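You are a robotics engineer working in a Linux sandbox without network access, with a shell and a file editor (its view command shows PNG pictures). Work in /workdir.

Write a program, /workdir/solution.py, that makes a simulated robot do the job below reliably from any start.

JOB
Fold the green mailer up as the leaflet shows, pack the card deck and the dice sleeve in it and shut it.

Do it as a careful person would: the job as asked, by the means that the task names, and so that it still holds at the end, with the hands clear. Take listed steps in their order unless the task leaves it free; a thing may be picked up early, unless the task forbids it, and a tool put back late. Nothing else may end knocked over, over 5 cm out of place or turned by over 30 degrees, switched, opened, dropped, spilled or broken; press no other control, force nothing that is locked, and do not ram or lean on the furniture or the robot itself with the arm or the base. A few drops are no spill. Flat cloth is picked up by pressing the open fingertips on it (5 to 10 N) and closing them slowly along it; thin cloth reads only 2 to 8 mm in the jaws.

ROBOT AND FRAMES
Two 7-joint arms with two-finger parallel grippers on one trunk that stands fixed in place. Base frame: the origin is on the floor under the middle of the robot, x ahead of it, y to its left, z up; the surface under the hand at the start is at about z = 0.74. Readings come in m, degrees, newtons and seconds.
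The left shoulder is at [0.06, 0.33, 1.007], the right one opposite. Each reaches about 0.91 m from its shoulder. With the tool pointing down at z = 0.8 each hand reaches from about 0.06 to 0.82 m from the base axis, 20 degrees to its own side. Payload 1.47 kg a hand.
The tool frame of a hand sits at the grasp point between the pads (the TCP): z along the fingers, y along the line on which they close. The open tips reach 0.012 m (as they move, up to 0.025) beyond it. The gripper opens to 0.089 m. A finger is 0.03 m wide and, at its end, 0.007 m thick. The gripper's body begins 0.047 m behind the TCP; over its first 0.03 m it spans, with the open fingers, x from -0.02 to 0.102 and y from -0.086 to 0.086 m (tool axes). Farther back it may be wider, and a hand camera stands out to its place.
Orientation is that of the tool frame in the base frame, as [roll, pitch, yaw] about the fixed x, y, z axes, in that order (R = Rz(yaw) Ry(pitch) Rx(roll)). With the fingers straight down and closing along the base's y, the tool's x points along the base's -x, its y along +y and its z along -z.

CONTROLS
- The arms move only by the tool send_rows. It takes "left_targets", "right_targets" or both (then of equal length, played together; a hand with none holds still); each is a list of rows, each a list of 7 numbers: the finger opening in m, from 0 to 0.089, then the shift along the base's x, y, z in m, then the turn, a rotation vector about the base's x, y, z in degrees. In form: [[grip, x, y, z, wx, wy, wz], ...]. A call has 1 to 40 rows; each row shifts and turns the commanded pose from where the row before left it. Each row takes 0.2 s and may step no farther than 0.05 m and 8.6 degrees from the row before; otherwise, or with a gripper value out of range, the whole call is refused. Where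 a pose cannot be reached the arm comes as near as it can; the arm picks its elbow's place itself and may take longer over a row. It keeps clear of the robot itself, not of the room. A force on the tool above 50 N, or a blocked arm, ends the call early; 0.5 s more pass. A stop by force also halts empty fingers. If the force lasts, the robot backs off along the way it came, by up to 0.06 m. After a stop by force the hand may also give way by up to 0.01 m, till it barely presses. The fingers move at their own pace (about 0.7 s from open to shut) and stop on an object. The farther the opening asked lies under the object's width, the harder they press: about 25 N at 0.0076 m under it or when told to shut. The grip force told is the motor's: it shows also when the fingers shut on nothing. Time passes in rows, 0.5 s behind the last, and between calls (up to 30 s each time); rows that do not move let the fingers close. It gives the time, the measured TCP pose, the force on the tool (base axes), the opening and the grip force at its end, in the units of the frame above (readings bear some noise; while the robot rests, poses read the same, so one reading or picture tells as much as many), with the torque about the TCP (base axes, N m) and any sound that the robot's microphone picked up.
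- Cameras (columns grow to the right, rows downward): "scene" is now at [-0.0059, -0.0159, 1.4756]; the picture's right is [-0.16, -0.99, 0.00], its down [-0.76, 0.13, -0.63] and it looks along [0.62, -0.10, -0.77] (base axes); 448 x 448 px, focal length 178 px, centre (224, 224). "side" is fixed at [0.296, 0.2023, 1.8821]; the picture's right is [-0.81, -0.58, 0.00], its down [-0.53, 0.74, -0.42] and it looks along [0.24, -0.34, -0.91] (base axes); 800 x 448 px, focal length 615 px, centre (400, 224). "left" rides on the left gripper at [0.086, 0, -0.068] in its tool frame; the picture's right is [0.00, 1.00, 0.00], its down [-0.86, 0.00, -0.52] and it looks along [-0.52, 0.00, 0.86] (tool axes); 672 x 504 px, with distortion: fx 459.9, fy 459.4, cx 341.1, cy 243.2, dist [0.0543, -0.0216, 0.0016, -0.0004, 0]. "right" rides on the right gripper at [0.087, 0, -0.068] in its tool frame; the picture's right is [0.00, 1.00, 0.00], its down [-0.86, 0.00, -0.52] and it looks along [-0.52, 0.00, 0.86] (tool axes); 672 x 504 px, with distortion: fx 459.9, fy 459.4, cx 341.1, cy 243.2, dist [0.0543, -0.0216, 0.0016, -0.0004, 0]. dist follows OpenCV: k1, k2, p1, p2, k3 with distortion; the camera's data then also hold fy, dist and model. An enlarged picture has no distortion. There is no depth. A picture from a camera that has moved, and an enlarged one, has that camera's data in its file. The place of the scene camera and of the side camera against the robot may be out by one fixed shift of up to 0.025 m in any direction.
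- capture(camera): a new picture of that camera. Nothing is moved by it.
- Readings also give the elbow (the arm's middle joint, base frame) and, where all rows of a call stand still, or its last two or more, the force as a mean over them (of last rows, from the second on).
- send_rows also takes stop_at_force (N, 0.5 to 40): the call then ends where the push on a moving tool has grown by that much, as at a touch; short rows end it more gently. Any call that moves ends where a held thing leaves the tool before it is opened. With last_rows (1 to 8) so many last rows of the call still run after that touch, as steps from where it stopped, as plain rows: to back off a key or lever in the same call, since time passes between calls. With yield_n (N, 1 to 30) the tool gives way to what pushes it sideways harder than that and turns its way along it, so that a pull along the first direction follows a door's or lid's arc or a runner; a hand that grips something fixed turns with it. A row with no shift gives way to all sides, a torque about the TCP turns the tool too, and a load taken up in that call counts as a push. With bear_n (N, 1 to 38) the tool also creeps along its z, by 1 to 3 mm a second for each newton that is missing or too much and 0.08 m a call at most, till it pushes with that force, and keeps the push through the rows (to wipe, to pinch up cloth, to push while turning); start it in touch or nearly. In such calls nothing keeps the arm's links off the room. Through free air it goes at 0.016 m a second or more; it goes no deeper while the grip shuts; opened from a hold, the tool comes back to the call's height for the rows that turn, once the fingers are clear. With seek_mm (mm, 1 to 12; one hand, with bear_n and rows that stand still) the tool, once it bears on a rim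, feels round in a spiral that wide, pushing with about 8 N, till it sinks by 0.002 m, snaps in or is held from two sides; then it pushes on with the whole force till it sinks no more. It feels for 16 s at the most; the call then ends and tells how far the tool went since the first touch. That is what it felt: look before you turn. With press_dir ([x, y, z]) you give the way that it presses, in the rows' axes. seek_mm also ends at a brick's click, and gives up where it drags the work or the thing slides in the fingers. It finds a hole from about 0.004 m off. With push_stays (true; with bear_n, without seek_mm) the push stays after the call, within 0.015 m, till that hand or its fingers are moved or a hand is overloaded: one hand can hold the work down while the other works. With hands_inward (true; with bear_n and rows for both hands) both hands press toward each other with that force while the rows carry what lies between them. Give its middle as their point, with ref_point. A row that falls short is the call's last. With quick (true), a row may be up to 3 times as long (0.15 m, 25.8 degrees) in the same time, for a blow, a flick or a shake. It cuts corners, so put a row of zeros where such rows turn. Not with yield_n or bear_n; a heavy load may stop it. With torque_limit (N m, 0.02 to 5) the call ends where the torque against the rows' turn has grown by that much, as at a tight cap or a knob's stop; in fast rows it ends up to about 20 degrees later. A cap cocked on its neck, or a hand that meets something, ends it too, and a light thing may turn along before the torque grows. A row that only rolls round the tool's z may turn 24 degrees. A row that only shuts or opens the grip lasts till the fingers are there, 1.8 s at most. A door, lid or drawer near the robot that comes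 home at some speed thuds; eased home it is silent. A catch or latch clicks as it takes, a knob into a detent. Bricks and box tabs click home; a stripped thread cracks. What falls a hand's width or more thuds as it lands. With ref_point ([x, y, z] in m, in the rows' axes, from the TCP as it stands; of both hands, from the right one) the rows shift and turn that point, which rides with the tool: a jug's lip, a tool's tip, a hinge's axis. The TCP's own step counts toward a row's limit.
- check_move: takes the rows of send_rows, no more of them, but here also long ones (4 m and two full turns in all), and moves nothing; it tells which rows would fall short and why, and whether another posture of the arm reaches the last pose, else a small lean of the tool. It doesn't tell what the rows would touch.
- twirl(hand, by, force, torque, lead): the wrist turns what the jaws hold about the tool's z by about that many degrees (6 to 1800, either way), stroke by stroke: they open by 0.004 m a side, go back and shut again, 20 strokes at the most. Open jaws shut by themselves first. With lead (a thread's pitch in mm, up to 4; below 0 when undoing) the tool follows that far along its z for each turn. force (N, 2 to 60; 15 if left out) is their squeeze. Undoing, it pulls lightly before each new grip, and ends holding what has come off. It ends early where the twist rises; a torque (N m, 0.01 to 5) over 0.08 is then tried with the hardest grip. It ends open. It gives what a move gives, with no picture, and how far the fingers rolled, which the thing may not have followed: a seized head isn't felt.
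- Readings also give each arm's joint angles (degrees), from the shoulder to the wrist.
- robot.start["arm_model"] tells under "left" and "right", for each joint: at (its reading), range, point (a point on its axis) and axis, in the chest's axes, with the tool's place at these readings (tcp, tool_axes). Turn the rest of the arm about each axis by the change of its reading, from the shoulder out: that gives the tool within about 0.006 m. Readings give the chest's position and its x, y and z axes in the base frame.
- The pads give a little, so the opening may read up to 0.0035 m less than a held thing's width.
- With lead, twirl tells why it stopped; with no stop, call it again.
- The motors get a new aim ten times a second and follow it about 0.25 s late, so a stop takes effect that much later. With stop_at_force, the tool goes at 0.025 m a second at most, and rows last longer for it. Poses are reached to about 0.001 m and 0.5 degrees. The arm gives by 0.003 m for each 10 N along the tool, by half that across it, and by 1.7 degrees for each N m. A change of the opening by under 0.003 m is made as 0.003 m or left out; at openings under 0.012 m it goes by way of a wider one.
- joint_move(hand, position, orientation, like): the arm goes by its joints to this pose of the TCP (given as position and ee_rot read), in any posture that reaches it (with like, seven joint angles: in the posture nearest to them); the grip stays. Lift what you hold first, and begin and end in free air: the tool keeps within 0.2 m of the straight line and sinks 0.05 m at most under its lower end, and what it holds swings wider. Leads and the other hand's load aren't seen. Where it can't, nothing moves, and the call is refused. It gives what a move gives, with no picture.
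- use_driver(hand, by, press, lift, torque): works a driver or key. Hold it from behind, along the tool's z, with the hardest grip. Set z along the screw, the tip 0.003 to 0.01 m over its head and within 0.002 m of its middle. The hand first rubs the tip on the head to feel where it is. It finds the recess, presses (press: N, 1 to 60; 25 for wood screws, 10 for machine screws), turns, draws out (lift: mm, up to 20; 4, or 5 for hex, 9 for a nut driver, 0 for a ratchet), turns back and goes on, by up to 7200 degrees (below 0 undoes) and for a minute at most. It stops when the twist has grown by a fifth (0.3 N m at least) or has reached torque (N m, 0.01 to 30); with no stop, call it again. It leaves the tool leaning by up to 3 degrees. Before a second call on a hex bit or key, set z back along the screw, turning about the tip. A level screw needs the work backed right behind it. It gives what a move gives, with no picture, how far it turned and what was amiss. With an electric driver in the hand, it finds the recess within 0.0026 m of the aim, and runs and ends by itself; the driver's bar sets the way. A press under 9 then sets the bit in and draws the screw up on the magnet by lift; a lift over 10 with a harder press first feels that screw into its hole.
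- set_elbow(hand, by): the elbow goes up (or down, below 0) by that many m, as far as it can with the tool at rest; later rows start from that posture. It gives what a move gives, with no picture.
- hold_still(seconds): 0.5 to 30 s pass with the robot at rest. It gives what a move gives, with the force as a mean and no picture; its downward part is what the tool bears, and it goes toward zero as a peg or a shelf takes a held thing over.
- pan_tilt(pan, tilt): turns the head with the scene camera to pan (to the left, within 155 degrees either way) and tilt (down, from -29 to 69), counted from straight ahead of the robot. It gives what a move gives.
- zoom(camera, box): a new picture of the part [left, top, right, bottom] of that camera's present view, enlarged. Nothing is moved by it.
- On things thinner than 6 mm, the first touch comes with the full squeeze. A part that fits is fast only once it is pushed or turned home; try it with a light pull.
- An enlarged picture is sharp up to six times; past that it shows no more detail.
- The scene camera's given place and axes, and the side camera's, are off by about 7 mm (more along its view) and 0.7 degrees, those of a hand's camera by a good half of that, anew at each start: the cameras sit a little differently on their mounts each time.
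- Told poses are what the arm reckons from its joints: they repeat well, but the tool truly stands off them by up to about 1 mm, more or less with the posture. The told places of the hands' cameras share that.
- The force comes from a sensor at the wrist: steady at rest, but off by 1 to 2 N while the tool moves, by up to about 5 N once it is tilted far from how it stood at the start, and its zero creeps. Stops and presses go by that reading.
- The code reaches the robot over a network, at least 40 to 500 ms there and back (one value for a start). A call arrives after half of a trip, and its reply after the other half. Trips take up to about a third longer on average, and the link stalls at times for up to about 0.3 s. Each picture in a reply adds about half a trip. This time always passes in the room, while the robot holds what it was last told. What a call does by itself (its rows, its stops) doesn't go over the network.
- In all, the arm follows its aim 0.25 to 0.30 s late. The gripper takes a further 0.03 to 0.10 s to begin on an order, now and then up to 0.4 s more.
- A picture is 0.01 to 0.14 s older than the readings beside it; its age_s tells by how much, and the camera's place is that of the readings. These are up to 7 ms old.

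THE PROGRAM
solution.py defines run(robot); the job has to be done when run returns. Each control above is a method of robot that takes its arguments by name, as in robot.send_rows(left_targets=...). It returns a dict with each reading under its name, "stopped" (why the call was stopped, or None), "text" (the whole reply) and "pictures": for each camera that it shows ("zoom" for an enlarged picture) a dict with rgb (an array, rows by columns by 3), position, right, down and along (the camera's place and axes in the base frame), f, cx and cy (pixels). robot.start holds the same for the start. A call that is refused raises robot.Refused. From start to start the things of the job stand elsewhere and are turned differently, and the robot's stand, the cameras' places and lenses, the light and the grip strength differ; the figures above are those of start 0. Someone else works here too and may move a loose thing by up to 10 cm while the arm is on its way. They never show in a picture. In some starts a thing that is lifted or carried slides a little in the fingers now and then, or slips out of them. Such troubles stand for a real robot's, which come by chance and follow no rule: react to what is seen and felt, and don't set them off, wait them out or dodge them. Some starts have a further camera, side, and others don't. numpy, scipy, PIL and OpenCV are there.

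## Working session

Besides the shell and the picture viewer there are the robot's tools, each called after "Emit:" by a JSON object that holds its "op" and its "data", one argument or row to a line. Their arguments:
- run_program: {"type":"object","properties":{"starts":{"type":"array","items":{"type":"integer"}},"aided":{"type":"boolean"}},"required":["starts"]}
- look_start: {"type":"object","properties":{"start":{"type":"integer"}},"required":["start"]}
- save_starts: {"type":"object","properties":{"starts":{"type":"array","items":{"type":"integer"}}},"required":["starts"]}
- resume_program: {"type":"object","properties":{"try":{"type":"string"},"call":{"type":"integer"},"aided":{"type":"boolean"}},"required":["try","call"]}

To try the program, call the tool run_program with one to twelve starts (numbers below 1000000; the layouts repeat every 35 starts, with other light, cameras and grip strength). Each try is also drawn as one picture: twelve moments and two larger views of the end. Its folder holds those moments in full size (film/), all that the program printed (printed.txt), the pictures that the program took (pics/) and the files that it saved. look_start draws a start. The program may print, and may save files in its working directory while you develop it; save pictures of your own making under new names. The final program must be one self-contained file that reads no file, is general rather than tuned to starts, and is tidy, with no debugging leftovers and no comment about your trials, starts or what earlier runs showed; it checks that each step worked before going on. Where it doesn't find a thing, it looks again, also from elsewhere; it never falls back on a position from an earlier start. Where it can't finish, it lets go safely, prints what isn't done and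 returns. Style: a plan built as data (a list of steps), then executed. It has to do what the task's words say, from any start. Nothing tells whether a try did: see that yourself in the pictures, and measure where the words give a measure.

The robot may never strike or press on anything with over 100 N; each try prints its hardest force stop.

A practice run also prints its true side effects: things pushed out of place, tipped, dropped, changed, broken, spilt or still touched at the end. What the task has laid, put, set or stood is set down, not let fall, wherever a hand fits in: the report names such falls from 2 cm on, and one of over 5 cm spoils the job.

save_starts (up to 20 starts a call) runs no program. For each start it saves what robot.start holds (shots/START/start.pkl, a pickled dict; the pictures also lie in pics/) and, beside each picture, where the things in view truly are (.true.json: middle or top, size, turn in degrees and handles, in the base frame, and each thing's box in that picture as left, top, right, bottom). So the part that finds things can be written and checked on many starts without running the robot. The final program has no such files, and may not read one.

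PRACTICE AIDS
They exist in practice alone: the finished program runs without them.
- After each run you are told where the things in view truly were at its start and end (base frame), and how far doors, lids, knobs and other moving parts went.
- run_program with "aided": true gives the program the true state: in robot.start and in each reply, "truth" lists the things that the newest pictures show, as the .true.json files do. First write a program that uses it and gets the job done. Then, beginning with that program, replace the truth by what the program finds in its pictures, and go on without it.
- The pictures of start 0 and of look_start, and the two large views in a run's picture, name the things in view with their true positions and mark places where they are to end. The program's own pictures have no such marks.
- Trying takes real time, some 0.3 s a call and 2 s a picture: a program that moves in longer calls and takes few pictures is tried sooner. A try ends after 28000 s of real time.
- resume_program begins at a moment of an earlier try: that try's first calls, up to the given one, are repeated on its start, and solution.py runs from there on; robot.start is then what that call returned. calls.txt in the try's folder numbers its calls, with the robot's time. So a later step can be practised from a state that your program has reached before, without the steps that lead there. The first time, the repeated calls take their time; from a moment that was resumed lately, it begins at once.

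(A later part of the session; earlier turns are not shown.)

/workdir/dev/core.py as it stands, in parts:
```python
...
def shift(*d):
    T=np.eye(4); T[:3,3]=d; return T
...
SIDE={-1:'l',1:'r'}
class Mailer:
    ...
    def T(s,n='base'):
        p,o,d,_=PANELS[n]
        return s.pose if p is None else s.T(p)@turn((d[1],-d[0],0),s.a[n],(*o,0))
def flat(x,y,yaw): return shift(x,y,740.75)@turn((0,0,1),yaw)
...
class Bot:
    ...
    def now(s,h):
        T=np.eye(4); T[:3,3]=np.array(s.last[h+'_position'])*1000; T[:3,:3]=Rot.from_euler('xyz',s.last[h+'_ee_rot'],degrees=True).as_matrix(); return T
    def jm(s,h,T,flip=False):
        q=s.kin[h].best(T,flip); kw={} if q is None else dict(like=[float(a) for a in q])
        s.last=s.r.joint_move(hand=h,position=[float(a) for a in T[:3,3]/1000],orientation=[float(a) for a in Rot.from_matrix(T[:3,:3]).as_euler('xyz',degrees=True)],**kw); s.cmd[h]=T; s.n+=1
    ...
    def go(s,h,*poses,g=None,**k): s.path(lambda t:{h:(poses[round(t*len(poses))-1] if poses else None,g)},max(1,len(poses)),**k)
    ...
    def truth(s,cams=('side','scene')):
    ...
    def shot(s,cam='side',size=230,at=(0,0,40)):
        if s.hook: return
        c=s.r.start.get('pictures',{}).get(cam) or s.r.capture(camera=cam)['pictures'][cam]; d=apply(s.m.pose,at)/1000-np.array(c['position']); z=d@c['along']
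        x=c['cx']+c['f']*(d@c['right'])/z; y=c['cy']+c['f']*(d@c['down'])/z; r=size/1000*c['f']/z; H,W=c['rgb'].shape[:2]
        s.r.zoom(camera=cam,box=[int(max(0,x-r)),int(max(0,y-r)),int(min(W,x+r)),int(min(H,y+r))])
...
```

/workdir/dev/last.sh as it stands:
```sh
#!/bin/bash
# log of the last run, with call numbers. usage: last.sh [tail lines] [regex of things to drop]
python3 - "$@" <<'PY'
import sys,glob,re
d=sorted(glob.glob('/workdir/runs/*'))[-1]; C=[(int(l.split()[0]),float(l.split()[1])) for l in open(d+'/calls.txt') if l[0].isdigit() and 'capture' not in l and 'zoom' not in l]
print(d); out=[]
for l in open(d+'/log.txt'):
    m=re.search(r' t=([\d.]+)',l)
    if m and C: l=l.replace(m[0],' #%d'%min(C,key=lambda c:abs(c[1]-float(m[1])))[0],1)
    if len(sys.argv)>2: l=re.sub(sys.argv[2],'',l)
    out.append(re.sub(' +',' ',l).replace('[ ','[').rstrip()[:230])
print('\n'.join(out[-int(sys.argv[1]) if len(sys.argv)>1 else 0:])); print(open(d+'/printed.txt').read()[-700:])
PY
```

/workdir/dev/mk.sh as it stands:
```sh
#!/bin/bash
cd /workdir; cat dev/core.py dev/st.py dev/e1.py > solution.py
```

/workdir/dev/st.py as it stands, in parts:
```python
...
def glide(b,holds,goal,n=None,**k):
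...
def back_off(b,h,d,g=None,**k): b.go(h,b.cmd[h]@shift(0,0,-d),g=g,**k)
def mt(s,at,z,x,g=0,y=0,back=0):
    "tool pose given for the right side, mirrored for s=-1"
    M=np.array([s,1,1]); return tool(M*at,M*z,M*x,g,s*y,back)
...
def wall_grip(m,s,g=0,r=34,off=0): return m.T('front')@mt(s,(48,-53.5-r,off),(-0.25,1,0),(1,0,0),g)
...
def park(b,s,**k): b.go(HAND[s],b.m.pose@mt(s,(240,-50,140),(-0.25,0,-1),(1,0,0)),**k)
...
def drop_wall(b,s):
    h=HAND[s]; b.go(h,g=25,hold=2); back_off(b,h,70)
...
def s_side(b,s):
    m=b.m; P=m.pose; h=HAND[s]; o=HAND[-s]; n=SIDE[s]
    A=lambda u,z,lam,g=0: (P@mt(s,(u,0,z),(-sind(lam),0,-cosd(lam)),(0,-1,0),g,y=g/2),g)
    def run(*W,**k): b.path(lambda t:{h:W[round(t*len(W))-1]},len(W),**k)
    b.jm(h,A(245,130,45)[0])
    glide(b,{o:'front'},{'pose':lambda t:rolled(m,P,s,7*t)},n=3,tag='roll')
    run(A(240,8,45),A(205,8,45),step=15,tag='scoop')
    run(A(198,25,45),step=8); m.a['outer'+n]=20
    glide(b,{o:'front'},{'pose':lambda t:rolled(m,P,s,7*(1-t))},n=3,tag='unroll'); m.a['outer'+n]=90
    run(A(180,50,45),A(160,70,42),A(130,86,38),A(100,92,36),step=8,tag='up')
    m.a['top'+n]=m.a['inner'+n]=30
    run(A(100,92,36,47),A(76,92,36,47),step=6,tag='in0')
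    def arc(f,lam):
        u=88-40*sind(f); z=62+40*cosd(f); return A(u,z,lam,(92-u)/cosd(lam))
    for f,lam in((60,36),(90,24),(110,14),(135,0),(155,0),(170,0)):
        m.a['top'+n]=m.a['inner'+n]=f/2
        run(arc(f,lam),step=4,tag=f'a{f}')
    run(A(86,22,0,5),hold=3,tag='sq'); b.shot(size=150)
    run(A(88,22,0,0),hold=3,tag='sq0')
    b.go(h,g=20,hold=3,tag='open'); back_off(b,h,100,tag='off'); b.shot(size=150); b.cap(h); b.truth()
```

```bash
cd /workdir; cat runs/017_start17/log.txt | cut -c1-250 | tail -32; cat dev/vis.py dev/sheet.py; nproc; free -g
```

```text
near    t=86 |r e=[-1  1  0] F=[-0.5  0.  -0.2] g=60.0 box=480,4,762 y-90 t9 front=80 topl=5
on      t=88 |r e=[0 0 0] F=[ 0.  -0.  -0.4] g=60.0 box=480,4,762 y-90 t9 front=80 topl=5
on2     t=90 |r e=[0 0 0] F=[-0.1 -0.3 -0.8] g=23.9 box=480,4,766 y-90 t10 bearr=10 front=84 topl=5
pinch2  t=91 |r e=[0 0 0] F=[-0.6 -0.5 -0.5] g=1.9 box=480,3,764 y-90 t9 bearr=31 front=81 topl=5
down    t=93 |l e=[0 1 1] F=[ 0.1 -0.5  2.8] g=1.9 |r e=[1 0 0] F=[-0.2 -0.7  0.6] g=1.9 box=481,0,741 y-90 t0 bearr=35 front=80 back=20
lfree   t=98 |l e=[-1  0  0] F=[ 0.2 -0.1 -0.1] g=30.0 box=481,0,741 y-90 t0 bearr=35 back=20 front=80
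bk80    t=101 |r e=[0 0 0] F=[-0.6 -0.2  0.7] g=1.9 box=480,0,741 y-89 t0 back=80 front=80
bk110   t=103 |r e=[1 0 0] F=[-0.  -0.5  0. ] g=1.9 box=479,0,741 y-89 t0 bearr=-14 back=110 front=80
bover   t=109 |r e=[0 0 2] F=[-0.8  0.3  4.7] g=1.9 box=460,-8,741 y-80 t0 bearr=-40 back=149 front=80
bback   t=112 |r e=[0 2 3] F=[-0.6  1.8  5.7] g=1.9 box=483,1,756 y-90 t6 topr=5 back=86 front=80
rfree   t=116 |r e=[0 0 0] F=[-0.4 -0.3 -0.3] g=30.0 box=504,9,741 y-103 t0 bearr=-12 back=80
  truth [504.   9.] -103.0 front=80 back=80 lid=1 fearl=-1 fearr=-1 bearr=-12 topr=1
take    t=123 |l e=[-1  0  1] F=[ 0.1 -0.   0.2] g=1.9 box=505,10,741 y-103 t0 front=80 bearr=-12 back=80 bearl=-5
bearr   t=132 |r e=[ 0  0 -1] F=[ 0.3  0.4 -0.1] g=0.0 box=504,8,741 y-103 t0 bearr=-4 front=86 back=81 bearl=-5
mid     t=135 |r e=[0 0 0] F=[ 0.9  0.6 -0.2] g=0.0 box=504,9,741 y-103 t0 bearr=88 front=86 back=92 bearl=-5
end     t=139 |r e=[0 0 0] F=[ 0.3 -0.1  0. ] g=0.0 box=504,9,741 y-103 t0 bearr=156 front=86 back=67
out     t=141 |r e=[0 1 0] F=[-0.1  0.2 -0.3] g=0.0 box=504,9,741 y-103 t0 front=86 bearr=85 back=67 bearl=-5
fearr   t=144 |r e=[ 0  1 -1] F=[ 0.  -0.1 -0.1] g=0.0 box=504,9,741 y-103 t0 front=86 bearr=85 back=67 bearl=-5
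mid     t=147 |r e=[ 0  1 -1] F=[ 1.  -0.3 -0.4] g=0.0 box=504,9,741 y-103 t0 fearr=90 front=86 bearr=85 back=67 bearl=-5
end     t=151 |r e=[0 1 0] F=[ 0.4  0.6 -0.2] g=0.0 box=504,9,741 y-103 t0 fearr=164 front=86 bearr=85 back=67 bearl=-5
out     t=153 |r e=[ 0  1 -1] F=[ 0.3  0.2 -0.5] g=0.0 box=504,9,741 y-103 t0 front=86 fearr=90 bearr=85 back=67 bearl=-5
  truth [504.   9.] -103.0 front=86 back=67 fearl=-1 bearl=-5 fearr=90 bearr=85
take    t=166 |r e=[0 0 0] F=[ 0.3 -0.1 -0. ] g=1.9 box=505,9,741 y-103 t0 fearr=90 front=86 bearr=85 back=66
bearl   t=172 |l e=[0 0 1] F=[-0.7 -0.3  0. ] g=0.0 box=505,9,741 y-103 t0 bearl=7 fearr=90 front=86 bearr=85 back=74
mid     t=175 |l e=[-1 -1  0] F=[-0.9  0.3 -0.2] g=0.0 box=505,9,741 y-103 t0 bearl=86 fearr=90 front=86 bearr=85 back=92
end     t=179 |l e=[-1 -1  1] F=[-0.4 -0.6  0.3] g=0.0 box=506,9,741 y-103 t0 bearl=153 fearr=90 front=85 back=70 bearr=85
out     t=181 |l e=[-1  0  0] F=[-0.1 -0.4  0. ] g=0.0 box=505,9,741 y-103 t0 fearr=90 front=85 bearl=84 bearr=85 back=70
fearl   t=185 |l e=[ 0  0 -1] F=[-0.4  0.1  0. ] g=0.0 box=505,9,741 y-103 t0 fearr=90 front=86 bearr=85 bearl=84 back=70
mid     t=187 |l e=[ 1  0 -1] F=[-1.2 -0.3  0. ] g=0.0 box=505,8,741 y-103 t0 fearl=92 fearr=90 front=86 bearl=84 bearr=85 back=70
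end     t=191 |l e=[ 1  0 -1] F=[-0.5  0.6 -0.2] g=0.0 box=505,9,741 y-103 t0 fearl=168 fearr=90 front=86 bearl=84 bearr=85 back=70
out     t=193 |l e=[ 1 -1 -1] F=[-0.3 -0.3 -0.1] g=0.0 box=505,9,741 y-103 t0 fearr=90 front=86 fearl=92 bearl=84 bearr=85 back=70
  truth [505.   9.] -103.0 front=86 back=70 fearl=92 bearl=84 wingl=1 fearr=90 bearr=85
import numpy as np, json, cv2
from PIL import Image
def load(path):
    c=json.load(open(path[:-4]+'.json')); c['rgb']=np.array(Image.open(path).convert('RGB')); return c
def project(c,P):
    d=np.asarray(P,float)-np.array(c['position'])
    z=d@np.array(c['along']); x=d@np.array(c['right'])/z; y=d@np.array(c['down'])/z
    if c.get('dist') is not None:
        k1,k2,p1,p2,k3=c['dist']; r2=x*x+y*y; k=1+k1*r2+k2*r2*r2+k3*r2**3
        x,y=x*k+2*p1*x*y+p2*(r2+2*x*x),y*k+p1*(r2+2*y*y)+2*p2*x*y
    return np.stack([c['cx']+c['f']*x,c['cy']+c.get('fy',c['f'])*y],-1)
def rect(c,o,u,v,ur,vr,res):
    U,V=np.meshgrid(np.arange(ur[0],ur[1],res),np.arange(vr[1],vr[0],-res))
    P=np.array(o)+U[...,None]*np.array(u)+V[...,None]*np.array(v)
    q=project(c,P).astype(np.float32)
    return cv2.remap(c['rgb'],q[...,0]-0.5,q[...,1]-0.5,cv2.INTER_CUBIC)
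def ray(c,px):
    px=np.atleast_2d(np.array(px,float)); K=np.array([[c['f'],0,c['cx']],[0,c.get('fy',c['f']),c['cy']],[0,0,1]])
    n=cv2.undistortPoints(px[:,None],K,np.array(c.get('dist') or [0]*5,float))[:,0]
    return n[:,:1]*np.array(c['right'])+n[:,1:]*np.array(c['down'])+np.array(c['along'])
def onz(c,px,z):
    d=ray(c,px); p=np.array(c['position']); return p+d*((z-p[2])/d[:,2:])
"contact sheet of the last run's own pictures: sheet.py [glob] [cols] [cell]"
import sys,glob,cv2,numpy as np
d=sorted(glob.glob('/workdir/runs/*'))[-1]; pat=sys.argv[1] if len(sys.argv)>1 else '*zoom'; C=int(sys.argv[2]) if len(sys.argv)>2 else 3; S=int(sys.argv[3]) if len(sys.argv)>3 else 420
fs=sorted(f for p in pat.split(',') for f in glob.glob(f'{d}/pics/{p}.png')); ims=[]
for f in fs:
    i=cv2.imread(f); k=S/max(i.shape[:2]); i=cv2.resize(i,None,fx=k,fy=k,interpolation=cv2.INTER_AREA); i=(255*(i/255)**.7).astype(np.uint8); cv2.putText(i,f.split('/')[-1][:-4],(4,14),0,.5,(0,255,255)); ims.append(i)
H=max(i.shape[0] for i in ims); ims=[np.pad(i,((0,H-i.shape[0]),(0,S-i.shape[1]),(0,0))) for i in ims]; C=min(C,len(ims)); ims+=[ims[0]*0]*(-len(ims)%C)
cv2.imwrite('/tmp/s.png',np.vstack([np.hstack(ims[i:i+C]) for i in range(0,len(ims),C)])); print(len(fs))
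2
               total        used        free      shared  buff/cache   available
Mem:               3           0           3           0           0           3
Swap:              0           0           0
```

```bash
cd /workdir; ls runs/002_start0/pics runs/003_start14/pics runs/004_start17/pics | head -60; ls *.png /tmp/*.png 2>/dev/null; cat shots/17/pics/000_scene.true.json | head -c 3000
```

```text
runs/002_start0/pics:
000_left.json
000_left.png
000_right.json
000_right.png
000_scene.json
000_scene.png
000_side.json
000_side.png
001_zoom.json
001_zoom.png
002_zoom.json
002_zoom.png
003_zoom.json
003_zoom.png

runs/003_start14/pics:
000_left.json
000_left.png
000_right.json
000_right.png
000_scene.json
000_scene.png
000_side.json
000_side.png
003_scene.json
003_scene.png
004_zoom.json
004_zoom.png
006_right.json
006_right.png
007_zoom.json
007_zoom.png
008_zoom.json
008_zoom.png
009_zoom.json
009_zoom.png
010_zoom.json
010_zoom.png
011_zoom.json
011_zoom.png
012_zoom.json
012_zoom.png
013_zoom.json
013_zoom.png
014_zoom.json
014_zoom.png
015_zoom.json
015_zoom.png

runs/004_start17/pics:
000_left.json
000_left.png
000_right.json
000_right.png
000_scene.json
000_scene.png
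000_side.json
000_side.png
004_right.json
/tmp/leaf.png
/tmp/m.png
/tmp/s.png
{"time_s": 0.0, "things": [{"name": "green mailer", "centre": [0.474, -0.071, 0.741], "size": [0.181, 0.107, 0.002], "yaw": -90.0, "tilt": 0, "foot_top_z": [0.74, 0.742], "box": [222, 236, 271, 260]}, {"name": "card deck", "centre": [0.562, 0.214, 0.749], "size": [0.059, 0.091, 0.019], "yaw": 42.0, "tilt": 0, "foot_top_z": [0.74, 0.759], "box": [160, 217, 187, 240]}, {"name": "green mailer inside", "top": [0.478, -0.071, 0.742], "size": [0.142, 0.081], "yaw": -90.0}, {"name": "dice sleeve", "centre": [0.578, -0.377, 0.751], "size": [0.104, 0.026, 0.022], "yaw": 0.0, "tilt": 0, "foot_top_z": [0.74, 0.762], "box": [312, 213, 326, 236]}, {"name": "green mailer left inner wall", "centre": [0.475, 0.117, 0.741], "handles": [[0.475, 0.14, 0.741]], "moves": "turns", "axis": [1.0, -0.01, 0.0], "pivot": [0.475, 0.087, 0.741], "now": 0.0, "shut_open": [90.0, 0.0], "box": [187, 236, 205, 259]}, {"name": "green mailer left wall top", "centre": [0.475, 0.084, 0.741], "moves": "turns", "axis": [1.0, -0.01, 0.0], "pivot": [0.475, 0.082, 0.741], "now": 0.0, "shut_open": [90.0, 0.0]}, {"name": "green mailer left outer wall", "centre": [0.475, 0.051, 0.741], "moves": "turns", "axis": [1.0, -0.01, 0.0], "pivot": [0.474, 0.02, 0.741], "now": -0.0, "shut_open": [90.0, 0.0], "box": [205, 236, 222, 260]}, {"name": "green mailer left front ear", "centre": [0.392, 0.041, 0.741], "handles": [[0.396, 0.059, 0.741]], "moves": "turns", "axis": [1.0, -0.01, 0.0], "pivot": [0.389, 0.018, 0.741], "now": -0.0, "shut_open": [90.0, 0.0], "box": [209, 260, 223, 274]}, {"name": "green mailer left back ear", "centre": [0.557, 0.041, 0.741], "handles": [[0.554, 0.059, 0.741]], "moves": "turns", "axis": [1.0, -0.01, 0.0], "pivot": [0.559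, 0.017, 0.741], "now": 0.0, "shut_open": [90.0, 0.0], "box": [210, 224, 223, 236]}, {"name": "green mailer right front ear", "centre": [0.391, -0.182, 0.741], "handles": [[0.394, -0.2, 0.741]], "moves": "turns", "axis": [-1.0, 0.01, 0.0], "pivot": [0.388, -0.159, 0.741], "now": -0.0, "shut_open": [90.0, 0.0], "box": [271, 259, 286, 274]}, {"name": "green mailer right wall top", "centre": [0.473, -0.226, 0.741], "moves": "turns", "axis": [-1.0, 0.01, 0.0], "pivot": [0.473, -0.224, 0.741], "now": 0.0, "shut_open": [90.0, 0.0]}, {"name": "green mailer right outer wall", "centre": [0.473, -0.193, 0.741], "moves": "turns", "axis": [-1.0, 0.01, 0.0], "pivot": [0.473, -0.162, 0.741], "now": -0.0, "shut_open": [90.0, 0.0], "box": [268, 235, 288, 259]}, {"name": "green mailer right inner wall", "centre": [0.473, -0.259, 0.741], "handles": [[0.473, -0.282, 0.741]], "moves": "turns", "axis": [-1.0, 0.01, 0.0], "pivot": [0.473, -0.229, 0.741], "now": 0.0, "shut_open": [90.0, 0.0], "box": [285, 236, 306, 259]}, {"name": "green mailer front wall", "centre": [0.39, -0.071, 0.741], "moves": "turns", "axis": [0.01, 1.0, 0.0], "pivot": [0.42, -0.071, 0.741], "now": 0.0, "shut_open": [90.0, 0.0], "box": [223, 259, 273, 275]}, {"name": "green mailer right back ear", "cent
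```

View /workdir/runs/020_start17/pics/163_zoom.png

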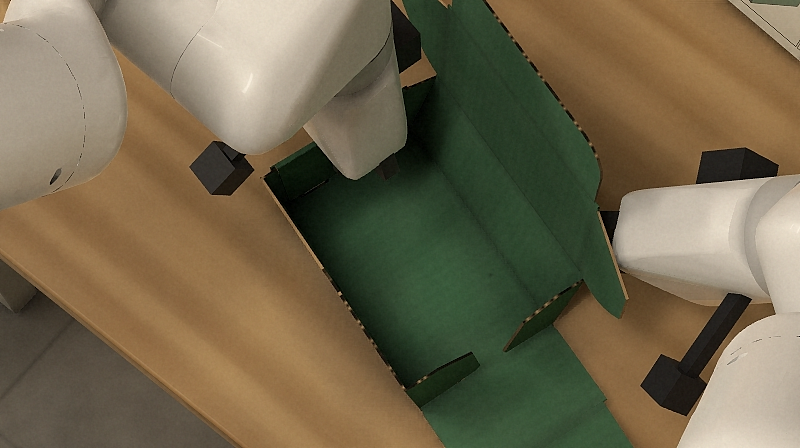

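View /tmp/leaf.png

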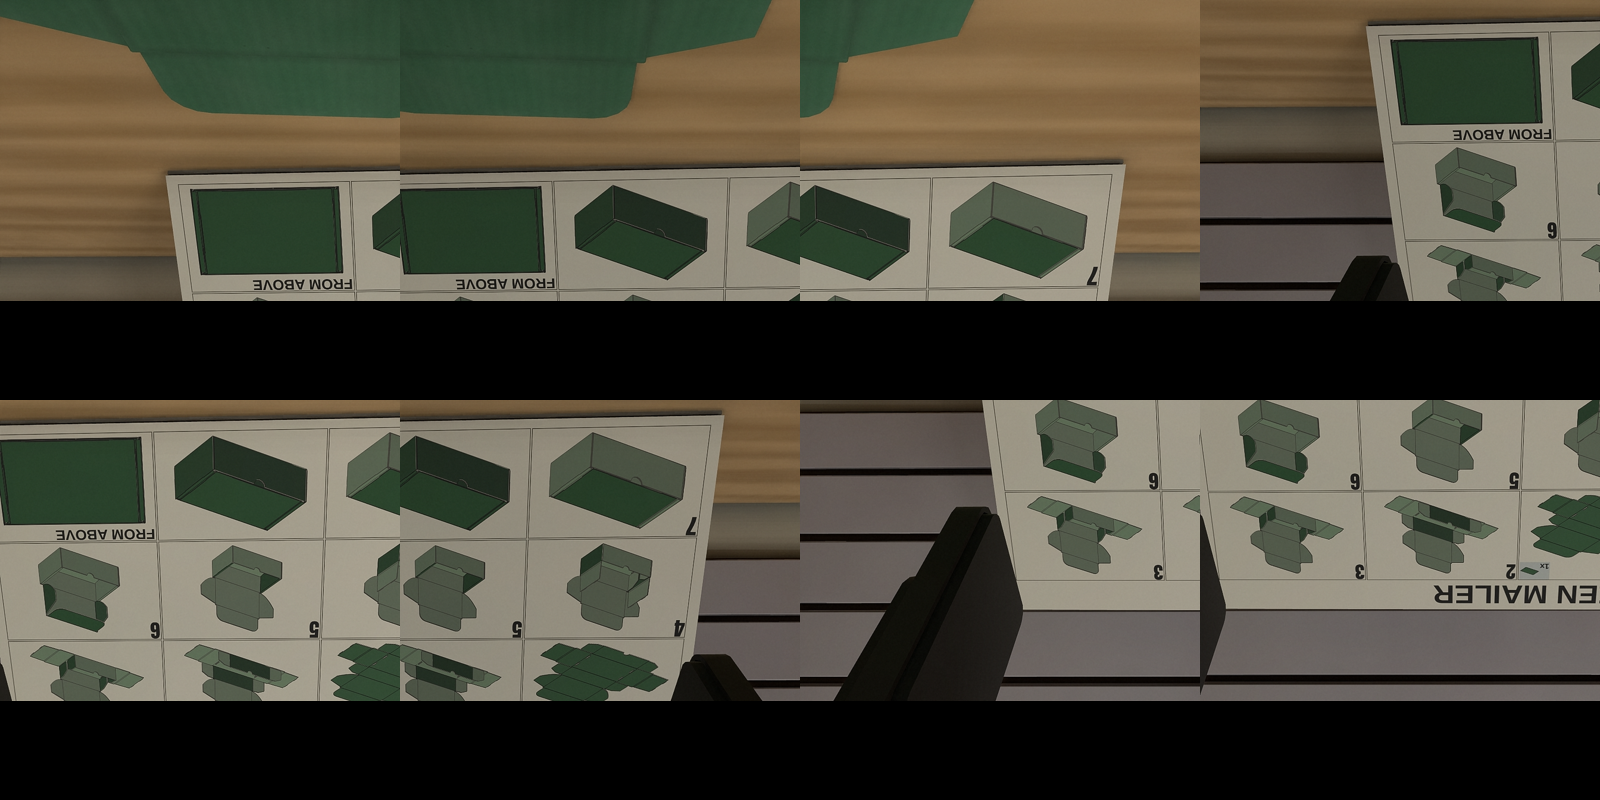

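```bash
cd /workdir; cat > dev/e1.py <<'E'
def init(b,pose,**a):
    b.m=Mailer(pose); b.m.a.update(a)
    if not b.hook: b.truth()
def behind(b,s,off=0,h=42): return b.m.T('back')@mt(s,(72,53.5+h,-6.5-off),(-1,-0.4,0.5),(0,1,0))
def run(robot):
    b=Bot(robot); init(b,flat(505,9,-103),front=86,back=70,fearl=92,bearl=84,fearr=90,bearr=85); m=b.m
    if b.hook: b.jm(R,wall_grip(m,1)); b.grip[R]=0; b.jm(L,m.pose@mt(-1,(62,-8,100),(-.3,0,-1),(1,0,0))); b.grip[L]=0
    park(b,-1); T=behind(b,-1,12)
    b.jm(L,shift(0,0,60)@T@shift(0,0,-80)); b.go(L,T@shift(0,0,-80),T,tag='beh')
    for a,hold in((85,3),(92,3),(92,38),(95,3)):
        m.a['back']=a; b.go(L,behind(b,-1),step=4,hold=hold,tag=f'push{a}')
        m.a['back']=68; b.go(L,behind(b,-1,8),step=4,hold=3,tag='rel')
E
dev/mk.sh; python3 dev/dry.py 330
```

```text
4 jm l:IKERR=-369 | pads
5 beh l:IKERR=-373 l:wri/leaflet=-95 l:sbx/table=-5 | pads r:front
6 push85 l:IKERR=-368 l:sbx/table=-2 l:wri/leaflet=-38 l:bak/back=3 l:bak/bearl=-1 | pads l:back l:lid r:front
7 rel l:IKERR=-392 l:wri/leaflet=-43 l:ink/wingl=0 l:cam/wingl=2 l:knu/wingl=2 l:sbx/table=-7 l:bak/bearl=-0 l:bak/back=4 | pads l:back l:bearl l:lid l:wingl r:front
8 push92 l:IKERR=-385 l:sbx/table=-3 l:wri/leaflet=-37 l:bak/back=3 l:bak/bearl=-1 | pads l:back l:lid r:front
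9 rel l:IKERR=-395 l:bod/wingl=2 l:ink/wingl=-0 l:knu/wingl=-1 l:wri/leaflet=-43 l:cam/wingl=1 l:sbx/table=-7 l:bak/bearl=-0 l:bak/back=4 | pads l:back l:bearl l:lid l:wingl r:front
10 push92 l:IKERR=-386 l:sbx/table=-3 l:wri/leaflet=-37 l:bak/back=3 l:bak/bearl=-1 | pads l:back l:lid r:front
12 rel l:IKERR=-395 l:bod/wingl=2 l:ink/wingl=-0 l:knu/wingl=-1 l:wri/leaflet=-43 l:cam/wingl=1 l:sbx/table=-7 l:bak/bearl=-0 l:bak/back=4 | pads l:back l:bearl l:lid l:wingl r:front
13 push95 l:IKERR=-386 l:sbx/table=-3 l:wri/leaflet=-37 l:bak/bearl=-1 | pads l:back l:lid r:front
14 rel l:IKERR=-396 l:bod/wingl=0 l:ink/wingl=-0 l:knu/wingl=-1 l:wri/leaflet=-43 l:cam/wingl=1 l:sbx/table=-7 l:bak/bearl=-0 l:bak/back=4 | pads l:back l:bearl l:lid l:wingl r:front
```

```bash
cd /workdir; cat > dev/e1.py <<'E'
def init(b,pose,**a):
    b.m=Mailer(pose); b.m.a.update(a)
    if not b.hook: b.truth()
def ear_grip(m,s,g,up=0): return m.T('bear'+SIDE[s])@mt(s,(88.3+29,53.5+33+up,0),(-0.45,-1,0),(1,0,0),g)
def run(robot):
    b=Bot(robot); init(b,flat(505,9,-103),front=86,back=70,fearl=92,bearl=84,fearr=90,bearr=85); m=b.m
    if b.hook: b.jm(R,wall_grip(m,1)); b.grip[R]=0; b.jm(L,m.pose@mt(-1,(62,-8,100),(-.3,0,-1),(1,0,0))); b.grip[L]=0
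    b.jm(L,ear_grip(m,-1,0,70)); b.go(L,g=24,hold=2); b.go(L,ear_grip(m,-1,0),step=15,hold=2,tag='on')
    for a,hold in((85,3),(92,3),(92,30),(80,3),(92,3),(95,3)):
        b.go(L,g=0,hold=2); glide(b,{L:'bearl'},{'back':a},hold=hold,tag=f'push{a}')
        b.go(L,g=20,hold=6,tag='rel'); b.truth(('side',)); b.go(L,ear_grip(m,-1,0))
E
dev/mk.sh; J=1 python3 dev/dry.py 330 | head -8
```

```text
1 jm  l[40,-10,-12,118,-2,71,-151] r[38,13,0,137,19,17,123] | pads
2 jm  l[24,15,0,118,23,47,85] r[38,13,0,137,19,17,123] | pads
3 jm l:J7lim=1 l[21,23,4,104,0,48,-174] r[38,13,0,137,19,17,123] | pads
4   l[21,23,4,104,0,48,-174] r[38,13,0,137,19,17,123] | pads r:front
5 on l:J7lim=1 l[21,26,4,113,-1,37,-173] r[38,13,0,137,19,17,123] | pads r:front
6   l[21,26,4,113,-1,37,-173] r[38,13,0,137,19,17,123] | pads l:bearl r:front
7 push85 l:J7lim=3 l[26,20,-1,130,-8,11,-166] r[38,13,0,137,19,17,123] | pads l:bearl r:front
8 rel  l[26,20,-1,130,-8,11,-166] r[38,13,0,137,19,17,123] | pads r:front
```

Emit:
{"op": "resume_program", "data": {
  "try": "017_start17",
  "call": 91,
  "aided": true
}}

```text
start 17: the program ran to its end; ended at 253 s after 28 calls; force stops 0; side effects: mo box front is still touched; picture: runs/022_start17/film.png
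truly, at the start (base frame, m): green mailer middle [0.474, -0.071, 0.741], turned -90.0 degrees; card deck middle [0.562, 0.214, 0.749], turned 42.0 degrees; green mailer inside top [0.478, -0.071, 0.742], turned -90.0 degrees; dice sleeve middle [0.578, -0.377, 0.751], turned 0.0 degrees; green mailer left inner wall middle [0.475, 0.117, 0.741], turned to 0.0 degrees (shut 90.0, open 0.0); green mailer left wall top middle [0.475, 0.084, 0.741], turned to 0.0 degrees (shut 90.0, open 0.0); green mailer left outer wall middle [0.475, 0.051, 0.741], turned to -0.0 degrees (shut 90.0, open 0.0); green mailer left front ear middle [0.392, 0.041, 0.741], turned to -0.0 degrees (shut 90.0, open 0.0); green mailer left back ear middle [0.557, 0.041, 0.741], turned to 0.0 degrees (shut 90.0, open 0.0); green mailer right front ear middle [0.391, -0.182, 0.741], turned to -0.0 degrees (shut 90.0, open 0.0); green mailer right wall top middle [0.473, -0.226, 0.741], turned to 0.0 degrees (shut 90.0, open 0.0); green mailer right outer wall middle [0.473, -0.193, 0.741], turned to -0.0 degrees (shut 90.0, open 0.0); green mailer right inner wall middle [0.473, -0.259, 0.741], turned to 0.0 degrees (shut 90.0, open 0.0); green mailer front wall middle [0.39, -0.071, 0.741], turned to 0.0 degrees (shut 90.0, open 0.0); green mailer right back ear middle [0.556, -0.183, 0.741], turned to 0.0 degrees (shut 90.0, open 0.0); green mailer left lid wing middle [0.643, 0.034, 0.741], turned to 0.0 degrees (shut 90.0, open 0.0)
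truly, at the end (base frame, m): green mailer middle [0.505, 0.008, 0.741], turned -103.0 degrees; card deck middle [0.52, 0.4, 0.749], turned 90.0 degrees; green mailer inside top [0.509, 0.007, 0.742], turned -103.0 degrees; dice sleeve middle [0.52, -0.401, 0.751], turned 0.0 degrees; green mailer left back ear middle [0.56, 0.089, 0.774], turned to 84.8 degrees (shut 90.0, open 0.0); green mailer left front ear middle [0.494, 0.101, 0.773], turned to 92.0 degrees (shut 90.0, open 0.0); green mailer right front ear middle [0.454, -0.071, 0.773], turned to 89.7 degrees (shut 90.0, open 0.0); green mailer front wall middle [0.451, 0.021, 0.772], turned to 85.5 degrees (shut 90.0, open 0.0); green mailer left outer wall middle [0.533, 0.127, 0.741], turned to 0.2 degrees (shut 90.0, open 0.0); green mailer left wall top middle [0.541, 0.16, 0.741], turned to 0.3 degrees (shut 90.0, open 0.0); green mailer left lid wing middle [0.599, 0.095, 0.855], turned to 1.2 degrees (shut 90.0, open 0.0); green mailer right back ear middle [0.519, -0.088, 0.774], turned to 85.1 degrees (shut 90.0, open 0.0); green mailer back wall middle [0.562, -0.005, 0.772], turned to 80.8 degrees (shut 90.0, open 0.0); green mailer right outer wall middle [0.478, -0.11, 0.742], turned to 0.2 degrees (shut 90.0, open 0.0); green mailer left inner wall middle [0.548, 0.192, 0.742], turned to 0.3 degrees (shut 90.0, open 0.0); green mailer lid middle [0.576, -0.008, 0.854], turned to 0.1 degrees (shut 90.0, open 0.0)
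truly, parts that move: green mailer left inner wall turns from 90 (shut) to 0 (open) degrees: 0 at the start, 0 to 0.3 on the way, 0.3 at the end; green mailer left wall top turns from 90 (shut) to 0 (open) degrees: 0 at the start, 0 to 0.4 on the way, 0.3 at the end; green mailer left outer wall turns from 90 (shut) to 0 (open) degrees: -0 at the start, -0 to 0.2 on the way, 0.2 at the end; green mailer left front ear turns from 90 (shut) to 0 (open) degrees: -0 at the start, -0 to 92 on the way, 92 at the end; green mailer left back ear turns from 90 (shut) to 0 (open) degrees: 0 at the start, 0 to 85.4 on the way, 84.8 at the end; green mailer right front ear turns from 90 (shut) to 0 (open) degrees: -0 at the start, -0 to 89.8 on the way, 89.7 at the end; green mailer right wall top turns from 90 (shut) to 0 (open) degrees: 0 at the start, 0 to 0.3 on the way, 0.3 at the end; green mailer right outer wall turns from 90 (shut) to 0 (open) degrees: -0 at the start, -0 to 0.2 on the way, 0.2 at the end
```

```bash
cd /workdir; dev/last.sh 40 'fear.=\d+|bearr=\d+|box=\S+'
```

```text
/workdir/runs/022_start17
 truth [505. 8.] -103.0 front=85 back=69 bearl=85 wingl=1
on #95 |l e=[0 0 0] F=[0.1 -0.1 0.2] g=23.9 y-103 t0 bearl=85 front=85 back=69
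push85 #97 |l e=[0 1 0] F=[-0. -0.8 0.9] g=1.9 y-103 t0 bearl=85 front=86 back=85
rel #98 |l e=[0 1 0] F=[0.5 -0.6 0.8] g=20.1 y-103 t0 bearl=85 front=85 back=81
 truth [505. 8.] None front=85 back=85 bearl=85 wingl=1
push92 #101 |l e=[0 1 0] F=[-0.6 0.3 1.2] g=1.9 y-103 t0 bearl=85 front=86 back=88
rel #102 |l e=[0 1 0] F=[0.8 -0.6 1. ] g=20.1 y-103 t0 bearl=85 front=85 back=81
 truth [505. 8.] None front=85 back=92 bearl=85 wingl=1
push92 #105 |l e=[0 1 0] F=[-1.2 0.5 0.9] g=1.9 y-103 t0 bearl=85 front=86 back=81
rel #106 |l e=[0 0 0] F=[0.7 -0.7 1.1] g=20.1 y-103 t0 bearl=85 front=85 back=80
 truth [505. 8.] None front=85 back=92 bearl=85 wingl=1
push80 #109 |l e=[0 1 -1] F=[-1.7 0.8 0.8] g=1.9 y-104 t0 bearl=85 front=86 back=69
rel #110 |l e=[0 0 0] F=[0.4 -0.3 0.6] g=20.1 y-103 t0 bearl=85 front=86 back=69
 truth [505. 8.] None front=85 back=80 bearl=85 wingl=1
push92 #113 |l e=[0 0 -1] F=[-0.6 -0. 1.1] g=1.9 y-103 t0 bearl=85 front=86 back=81
rel #114 |l e=[0 0 -1] F=[0.8 -0.5 1. ] g=20.1 y-103 t0 bearl=85 front=86 back=81
 truth [505. 8.] None front=85 back=92 bearl=85 wingl=1
push95 #117 |l e=[-1 0 0] F=[-0.7 0.5 1.4] g=1.9 y-103 t0 bearl=85 front=86 back=84
rel #118 |l e=[0 0 0] F=[1.1 -0.8 1.1] g=20.1 y-103 t0 bearl=85 front=86 back=81
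 truth [505. 8.] None front=85 back=95 bearl=85 wingl=1
```

```bash
cd /workdir
cat > dev/e1.py <<'E'
def init(b,pose,**a):
    b.m=Mailer(pose); b.m.a.update(a)
    if not b.hook: b.truth()
def run(robot):
    b=Bot(robot); init(b,flat(505,9,-103),front=86,back=81,fearl=92,bearl=84,fearr=90,bearr=85); m=b.m
    back_off(b,L,90); park(b,-1); b.go(L,g=0); glide(b,{R:'front'},{'front':89},n=1)
    s_side(b,-1)
E
dev/mk.sh
```

```text
(no output)
```

Emit:
{"op": "resume_program", "data": {
  "try": "022_start17",
  "call": 118,
  "aided": true
}}

```text
start 17: the program ran to its end; ended at 300 s after 28 calls; force stops 0; side effects: mo box front is still touched; picture: runs/023_start17/film.png
truly, at the start (base frame, m): green mailer middle [0.474, -0.071, 0.741], turned -90.0 degrees; card deck middle [0.562, 0.214, 0.749], turned 42.0 degrees; green mailer inside top [0.478, -0.071, 0.742], turned -90.0 degrees; dice sleeve middle [0.578, -0.377, 0.751], turned 0.0 degrees; green mailer left inner wall middle [0.475, 0.117, 0.741], turned to 0.0 degrees (shut 90.0, open 0.0); green mailer left wall top middle [0.475, 0.084, 0.741], turned to 0.0 degrees (shut 90.0, open 0.0); green mailer left outer wall middle [0.475, 0.051, 0.741], turned to -0.0 degrees (shut 90.0, open 0.0); green mailer left front ear middle [0.392, 0.041, 0.741], turned to -0.0 degrees (shut 90.0, open 0.0); green mailer left back ear middle [0.557, 0.041, 0.741], turned to 0.0 degrees (shut 90.0, open 0.0); green mailer right front ear middle [0.391, -0.182, 0.741], turned to -0.0 degrees (shut 90.0, open 0.0); green mailer right wall top middle [0.473, -0.226, 0.741], turned to 0.0 degrees (shut 90.0, open 0.0); green mailer right outer wall middle [0.473, -0.193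, 0.741], turned to -0.0 degrees (shut 90.0, open 0.0); green mailer right inner wall middle [0.473, -0.259, 0.741], turned to 0.0 degrees (shut 90.0, open 0.0); green mailer front wall middle [0.39, -0.071, 0.741], turned to 0.0 degrees (shut 90.0, open 0.0); green mailer right back ear middle [0.556, -0.183, 0.741], turned to 0.0 degrees (shut 90.0, open 0.0); green mailer left lid wing middle [0.643, 0.034, 0.741], turned to 0.0 degrees (shut 90.0, open 0.0)
truly, at the end (base frame, m): green mailer middle [0.505, 0.008, 0.741], turned -103.0 degrees; card deck middle [0.52, 0.4, 0.749], turned 90.0 degrees; green mailer inside top [0.509, 0.007, 0.742], turned -103.0 degrees; dice sleeve middle [0.52, -0.401, 0.751], turned 0.0 degrees; green mailer right front ear middle [0.456, -0.071, 0.771], turned to 89.7 degrees (shut 90.0, open 0.0); green mailer front wall middle [0.453, 0.021, 0.772], turned to 89.0 degrees (shut 90.0, open 0.0); green mailer left inner wall middle [0.529, 0.108, 0.807], turned to 68.5 degrees (shut 90.0, open 0.0); green mailer left lid wing middle [0.601, 0.094, 0.855], turned to 1.2 degrees (shut 90.0, open 0.0); green mailer right back ear middle [0.519, -0.088, 0.774], turned to 85.1 degrees (shut 90.0, open 0.0); green mailer left wall top middle [0.535, 0.135, 0.792], turned to 35.4 degrees (shut 90.0, open 0.0); green mailer right outer wall middle [0.477, -0.111, 0.742], turned to 0.5 degrees (shut 90.0, open 0.0); green mailer left back ear middle [0.561, 0.088, 0.774], turned to 84.8 degrees (shut 90.0, open 0.0); green mailer left front ear middle [0.496, 0.101, 0.771], turned to 89.6 degrees (shut 90.0, open 0.0); green mailer lid middle [0.577, -0.009, 0.854], turned to 0.0 degrees (shut 90.0, open 0.0); green mailer left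 outer wall middle [0.531, 0.116, 0.766], turned to 51.2 degrees (shut 90.0, open 0.0); green mailer back wall middle [0.563, -0.005, 0.772], turned to 80.0 degrees (shut 90.0, open 0.0)
truly, parts that move: green mailer left inner wall turns from 90 (shut) to 0 (open) degrees: 0 at the start, 0 to 118.6 on the way, 68.5 at the end; green mailer left wall top turns from 90 (shut) to 0 (open) degrees: 0 at the start, 0 to 69.8 on the way, 35.4 at the end; green mailer left outer wall turns from 90 (shut) to 0 (open) degrees: -0 at the start, -0 to 90.5 on the way, 51.2 at the end; green mailer left front ear turns from 90 (shut) to 0 (open) degrees: -0 at the start, -0 to 92 on the way, 89.6 at the end; green mailer left back ear turns from 90 (shut) to 0 (open) degrees: 0 at the start, 0 to 95.4 on the way, 84.8 at the end; green mailer right front ear turns from 90 (shut) to 0 (open) degrees: -0 at the start, -0 to 89.8 on the way, 89.7 at the end; green mailer right wall top turns from 90 (shut) to 0 (open) degrees: 0 at the start, 0 to 0.5 on the way, 0.5 at the end; green mailer right outer wall turns from 90 (shut) to 0 (open) degrees: -0 at the start, -0 to 6 on the way, 0.5 at the end
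```

```bash
cd /workdir; dev/last.sh 40 '(fearr|bearr)=\d+|box=\S+'; python3 dev/sheet.py '*zoom,*left' 3 480
```

```text
/workdir/runs/023_start17
 truth [505. 8.] -103.0 front=86 back=81 fearl=92 bearl=85 wingl=1
 !! left n: row 7 (row 7: joint 7 at its end (1 is at the shoulder); short by 0.009 m and 5.0 degrees)
roll #125 |r e=[0 0 0] F=[-0.1 0.1 -0.6] g=1.9 y-103 t7 front=87 outerr=6 back=79 fearl=92
scoop #126 |l e=[0 0 -1] F=[-1.2 -0.1 -0.8] g=0.0 y-103 t7 front=87 outerr=6 back=79 bearl=85 fearl=92
unroll #128 |r e=[0 0 0] F=[0.4 -0.1 -0.2] g=1.9 y-103 t0 innerl=7 front=89 topl=8 outerl=17 back=79 bearl=85 fearl=92
up #129 |l e=[0 0 -1] F=[-1.2 0.1 -0.8] g=0.0 y-103 t0 innerl=5 topl=6 front=89 outerl=85 bearl=88 fearl=92 back=78
in0 #130 |l e=[0 0 0] F=[-2.8 0.4 -0.4] g=46.7 y-103 t0 topl=20 innerl=13 front=89 outerl=90 fearl=92 bearl=91 back=78
a60 #131 |l e=[-1 1 -1] F=[-1.9 0.1 0.3] g=47.1 y-103 t0 topl=54 innerl=12 outerl=90 front=89 fearl=92 bearl=93 back=78
a90 #132 |l e=[-1 1 -1] F=[-0.7 0.1 0.7] g=47.5 y-103 t0 topl=70 innerl=26 outerl=90 fearl=92 bearl=95 front=89 back=79
a110 #133 |l e=[-1 0 -1] F=[-0.7 0.9 1.1] g=42.6 y-103 t0 topl=68 innerl=49 outerl=90 fearl=92 bearl=94 front=89 back=79
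a135 #134 |l e=[-1 0 -2] F=[0.1 -1. 0.7] g=32.7 y-103 t0 topl=63 innerl=79 outerl=89 fearl=92 bearl=89 front=89 back=79
a155 #135 |l e=[-1 0 -1] F=[0.4 0.2 1.9] g=20.9 y-103 t0 innerl=100 topl=60 outerl=89 fearl=92 bearl=90 front=89 back=79
a170 #136 |l e=[0 1 0] F=[1.7 -0.6 3.9] g=11.8 y-103 t0 innerl=112 topl=60 outerl=90 fearl=90 bearl=90 front=89 back=80
sq #137 |l e=[-1 1 0] F=[1.5 0.4 2.9] g=6.8 y-103 t0 innerl=118 outerl=90 topl=61 fearl=90 bearl=90 front=89 back=80
sq0 #140 |l e=[-1 1 0] F=[0.7 -1.2 5.2] g=6.5 y-103 t0 innerl=118 outerl=90 topl=61 fearl=90 bearl=90 front=89 back=81
open #141 |l e=[-1 1 0] F=[0.5 -0.1 0.8] g=20.5 y-103 t0 innerl=112 outerl=90 topl=58 fearl=90 bearl=89 front=89 back=81
off #142 |l e=[-2 1 -1] F=[-0.5 0.1 0.1] g=20.5 y-103 t0 front=89 innerl=68 topl=35 bearl=85 fearl=90 outerl=51 back=80
 truth [505. 8.] -103.0 front=89 back=80 fearl=90 bearl=85 outerl=51 topl=35 innerl=68 wingl=1

3
```

```bash
cd /workdir
cat > dev/e1.py <<'E'
def init(b,pose,**a):
    b.m=Mailer(pose); b.m.a.update(a)
    if not b.hook: b.truth()
def ears_grip(m,s,z): return m.pose@mt(s,(88.3,2,z),(0,0.14,-1),(0,-1,0))
def run(robot):
    b=Bot(robot); init(b,flat(505,9,-103),front=86,back=81,fearl=92,bearl=84,fearr=90,bearr=85); m=b.m
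    back_off(b,L,50); drop_wall(b,1); park(b,1); b.truth()
    b.go(L,ears_grip(m,-1,75),g=30); b.go(L,ears_grip(m,-1,22),step=15,hold=1,tag='on'); b.go(L,g=0,hold=2,tag='pinch')
    for z in(19,16,13,10): b.go(L,ears_grip(m,-1,z),step=2,hold=2,tag=f'z{z}')
    b.go(L,ears_grip(m,-1,13),step=2,hold=2,tag=f'ease'); b.shot(size=150); b.truth()
E
dev/mk.sh
```

```text
(no output)
```

Emit:
{"op": "resume_program", "data": {
  "try": "022_start17",
  "call": 118,
  "aided": true
}}

```text
start 17: the program ran to its end; ended at 274 s after 17 calls; force stops 0; side effects: mo box left front ear is still touched; mo box left back ear is still touched; picture: runs/024_start17/film.png
truly, at the start (base frame, m): green mailer middle [0.474, -0.071, 0.741], turned -90.0 degrees; card deck middle [0.562, 0.214, 0.749], turned 42.0 degrees; green mailer inside top [0.478, -0.071, 0.742], turned -90.0 degrees; dice sleeve middle [0.578, -0.377, 0.751], turned 0.0 degrees; green mailer left inner wall middle [0.475, 0.117, 0.741], turned to 0.0 degrees (shut 90.0, open 0.0); green mailer left wall top middle [0.475, 0.084, 0.741], turned to 0.0 degrees (shut 90.0, open 0.0); green mailer left outer wall middle [0.475, 0.051, 0.741], turned to -0.0 degrees (shut 90.0, open 0.0); green mailer left front ear middle [0.392, 0.041, 0.741], turned to -0.0 degrees (shut 90.0, open 0.0); green mailer left back ear middle [0.557, 0.041, 0.741], turned to 0.0 degrees (shut 90.0, open 0.0); green mailer right front ear middle [0.391, -0.182, 0.741], turned to -0.0 degrees (shut 90.0, open 0.0); green mailer right wall top middle [0.473, -0.226, 0.741], turned to 0.0 degrees (shut 90.0, open 0.0); green mailer right outer wall middle [0.473, -0.193, 0.741], turned to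 -0.0 degrees (shut 90.0, open 0.0); green mailer right inner wall middle [0.473, -0.259, 0.741], turned to 0.0 degrees (shut 90.0, open 0.0); green mailer front wall middle [0.39, -0.071, 0.741], turned to 0.0 degrees (shut 90.0, open 0.0); green mailer right back ear middle [0.556, -0.183, 0.741], turned to 0.0 degrees (shut 90.0, open 0.0); green mailer left lid wing middle [0.643, 0.034, 0.741], turned to 0.0 degrees (shut 90.0, open 0.0)
truly, at the end (base frame, m): green mailer middle [0.508, 0.007, 0.741], turned -103.0 degrees; card deck middle [0.52, 0.4, 0.749], turned 90.0 degrees; green mailer inside top [0.511, 0.006, 0.742], turned -103.0 degrees; dice sleeve middle [0.52, -0.401, 0.751], turned 0.0 degrees; green mailer left front ear middle [0.496, 0.1, 0.772], turned to 90.1 degrees (shut 90.0, open 0.0); green mailer left back ear middle [0.559, 0.086, 0.772], turned to 90.0 degrees (shut 90.0, open 0.0); green mailer left outer wall middle [0.535, 0.126, 0.741], turned to 0.2 degrees (shut 90.0, open 0.0); green mailer left wall top middle [0.542, 0.158, 0.741], turned to 0.3 degrees (shut 90.0, open 0.0); green mailer left lid wing middle [0.593, 0.096, 0.856], turned to 1.2 degrees (shut 90.0, open 0.0); green mailer front wall middle [0.453, 0.019, 0.772], turned to 85.8 degrees (shut 90.0, open 0.0); green mailer back wall middle [0.563, -0.006, 0.772], turned to 84.5 degrees (shut 90.0, open 0.0); green mailer left inner wall middle [0.549, 0.19, 0.742], turned to 0.3 degrees (shut 90.0, open 0.0); green mailer lid middle [0.57, -0.007, 0.855], turned to 0.1 degrees (shut 90.0, open 0.0); green mailer right front ear middle [0.457, -0.072, 0.772], turned to 89.7 degrees (shut 90.0, open 0.0); green mailer right inner wall middle [0.466, -0.176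, 0.742], turned to 0.4 degrees (shut 90.0, open 0.0); green mailer right back ear middle [0.52, -0.088, 0.773], turned to 85.1 degrees (shut 90.0, open 0.0)
truly, parts that move: green mailer left inner wall turns from 90 (shut) to 0 (open) degrees: 0 at the start, 0 to 0.3 on the way, 0.3 at the end; green mailer left wall top turns from 90 (shut) to 0 (open) degrees: 0 at the start, 0 to 0.3 on the way, 0.3 at the end; green mailer left outer wall turns from 90 (shut) to 0 (open) degrees: -0 at the start, -0 to 0.2 on the way, 0.2 at the end; green mailer left front ear turns from 90 (shut) to 0 (open) degrees: -0 at the start, -0 to 92 on the way, 90.1 at the end; green mailer left back ear turns from 90 (shut) to 0 (open) degrees: 0 at the start, 0 to 90.9 on the way, 90 at the end; green mailer right front ear turns from 90 (shut) to 0 (open) degrees: -0 at the start, -0 to 89.7 on the way, 89.7 at the end; green mailer right wall top turns from 90 (shut) to 0 (open) degrees: 0 at the start, 0 to 0.3 on the way, 0.3 at the end; green mailer right outer wall turns from 90 (shut) to 0 (open) degrees: -0 at the start, -0 to 0.2 on the way, 0.1 at the end
```

```bash
cd /workdir; dev/last.sh 40 '(fearr|bearr)=\d+'
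```

```text
/workdir/runs/024_start17
 truth [505. 8.] -103.0 front=86 back=81 fearl=92 bearl=85 wingl=1
 truth [505. 8.] -103.0 front=81 back=80 fearl=92 bearl=85 wingl=1
on #126 |l e=[-1 0 0] F=[0.5 -0.4 0.5] g=30.0 box=505,8,741 y-103 t0 fearl=92 bearl=85 front=81 back=80
pinch #127 |l e=[0 0 0] F=[0.4 -0.3 0.7] g=1.9 box=505,8,741 y-103 t0 fearl=90 bearl=90 front=80 back=80
z19 #128 |l e=[0 1 3] F=[0. -2.3 6.1] g=1.9 box=506,8,741 y-103 t0 fearl=90 bearl=90 front=80 back=80
z16 #129 |l e=[1 1 7] F=[-0.4 -3.7 10.9] g=1.9 box=507,7,741 y-103 t0 fearl=91 bearl=91 front=80 back=80
z13 #130 |l e=[1 2 8] F=[-0.4 -3.8 13.1] g=1.9 box=507,7,741 y-103 t0 fearl=91 bearl=91 front=82 back=81
z10 #131 |l e=[0 2 8] F=[-0.3 -2.5 11.4] g=1.9 box=508,7,741 y-103 t0 fearl=90 bearl=90 front=86 back=84
ease #132 |l e=[0 2 5] F=[0.1 0.1 6.2] g=1.9 box=508,7,741 y-103 t0 fearl=90 bearl=90 front=86 back=84
 truth [508. 7.] -103.0 front=86 back=84 fearl=90 bearl=90 wingl=1
```

```bash
cd /workdir; sed -i "s/glide(b,{o:'front'},{'pose':lambda t:rolled(m,P,s,7/glide(b,{o:'base'},{'pose':lambda t:rolled(m,P,s,7/" dev/st.py; cat > dev/e1.py <<'E'
def init(b,pose,**a):
    b.m=Mailer(pose); b.m.a.update(a)
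    if not b.hook: b.truth()
def ears_grip(m,s,z): return m.pose@mt(s,(88.3,2,z),(0,0.14,-1),(0,-1,0))
def run(robot):
    b=Bot(robot); init(b,flat(505,9,-103),front=86,back=81,fearl=92,bearl=84,fearr=90,bearr=85); m=b.m
    b.go(L,shift(0,0,-8)@b.cmd[L],step=3); b.go(L,shift(0,0,-5)@b.cmd[L],step=2,hold=2,tag='down')
    b.go(L,b.now(L),hold=2,tag='ease'); b.truth(); m.a['front']=m.a['back']=90
    s_side(b,1)
E
dev/mk.sh
```

```text
(no output)
```

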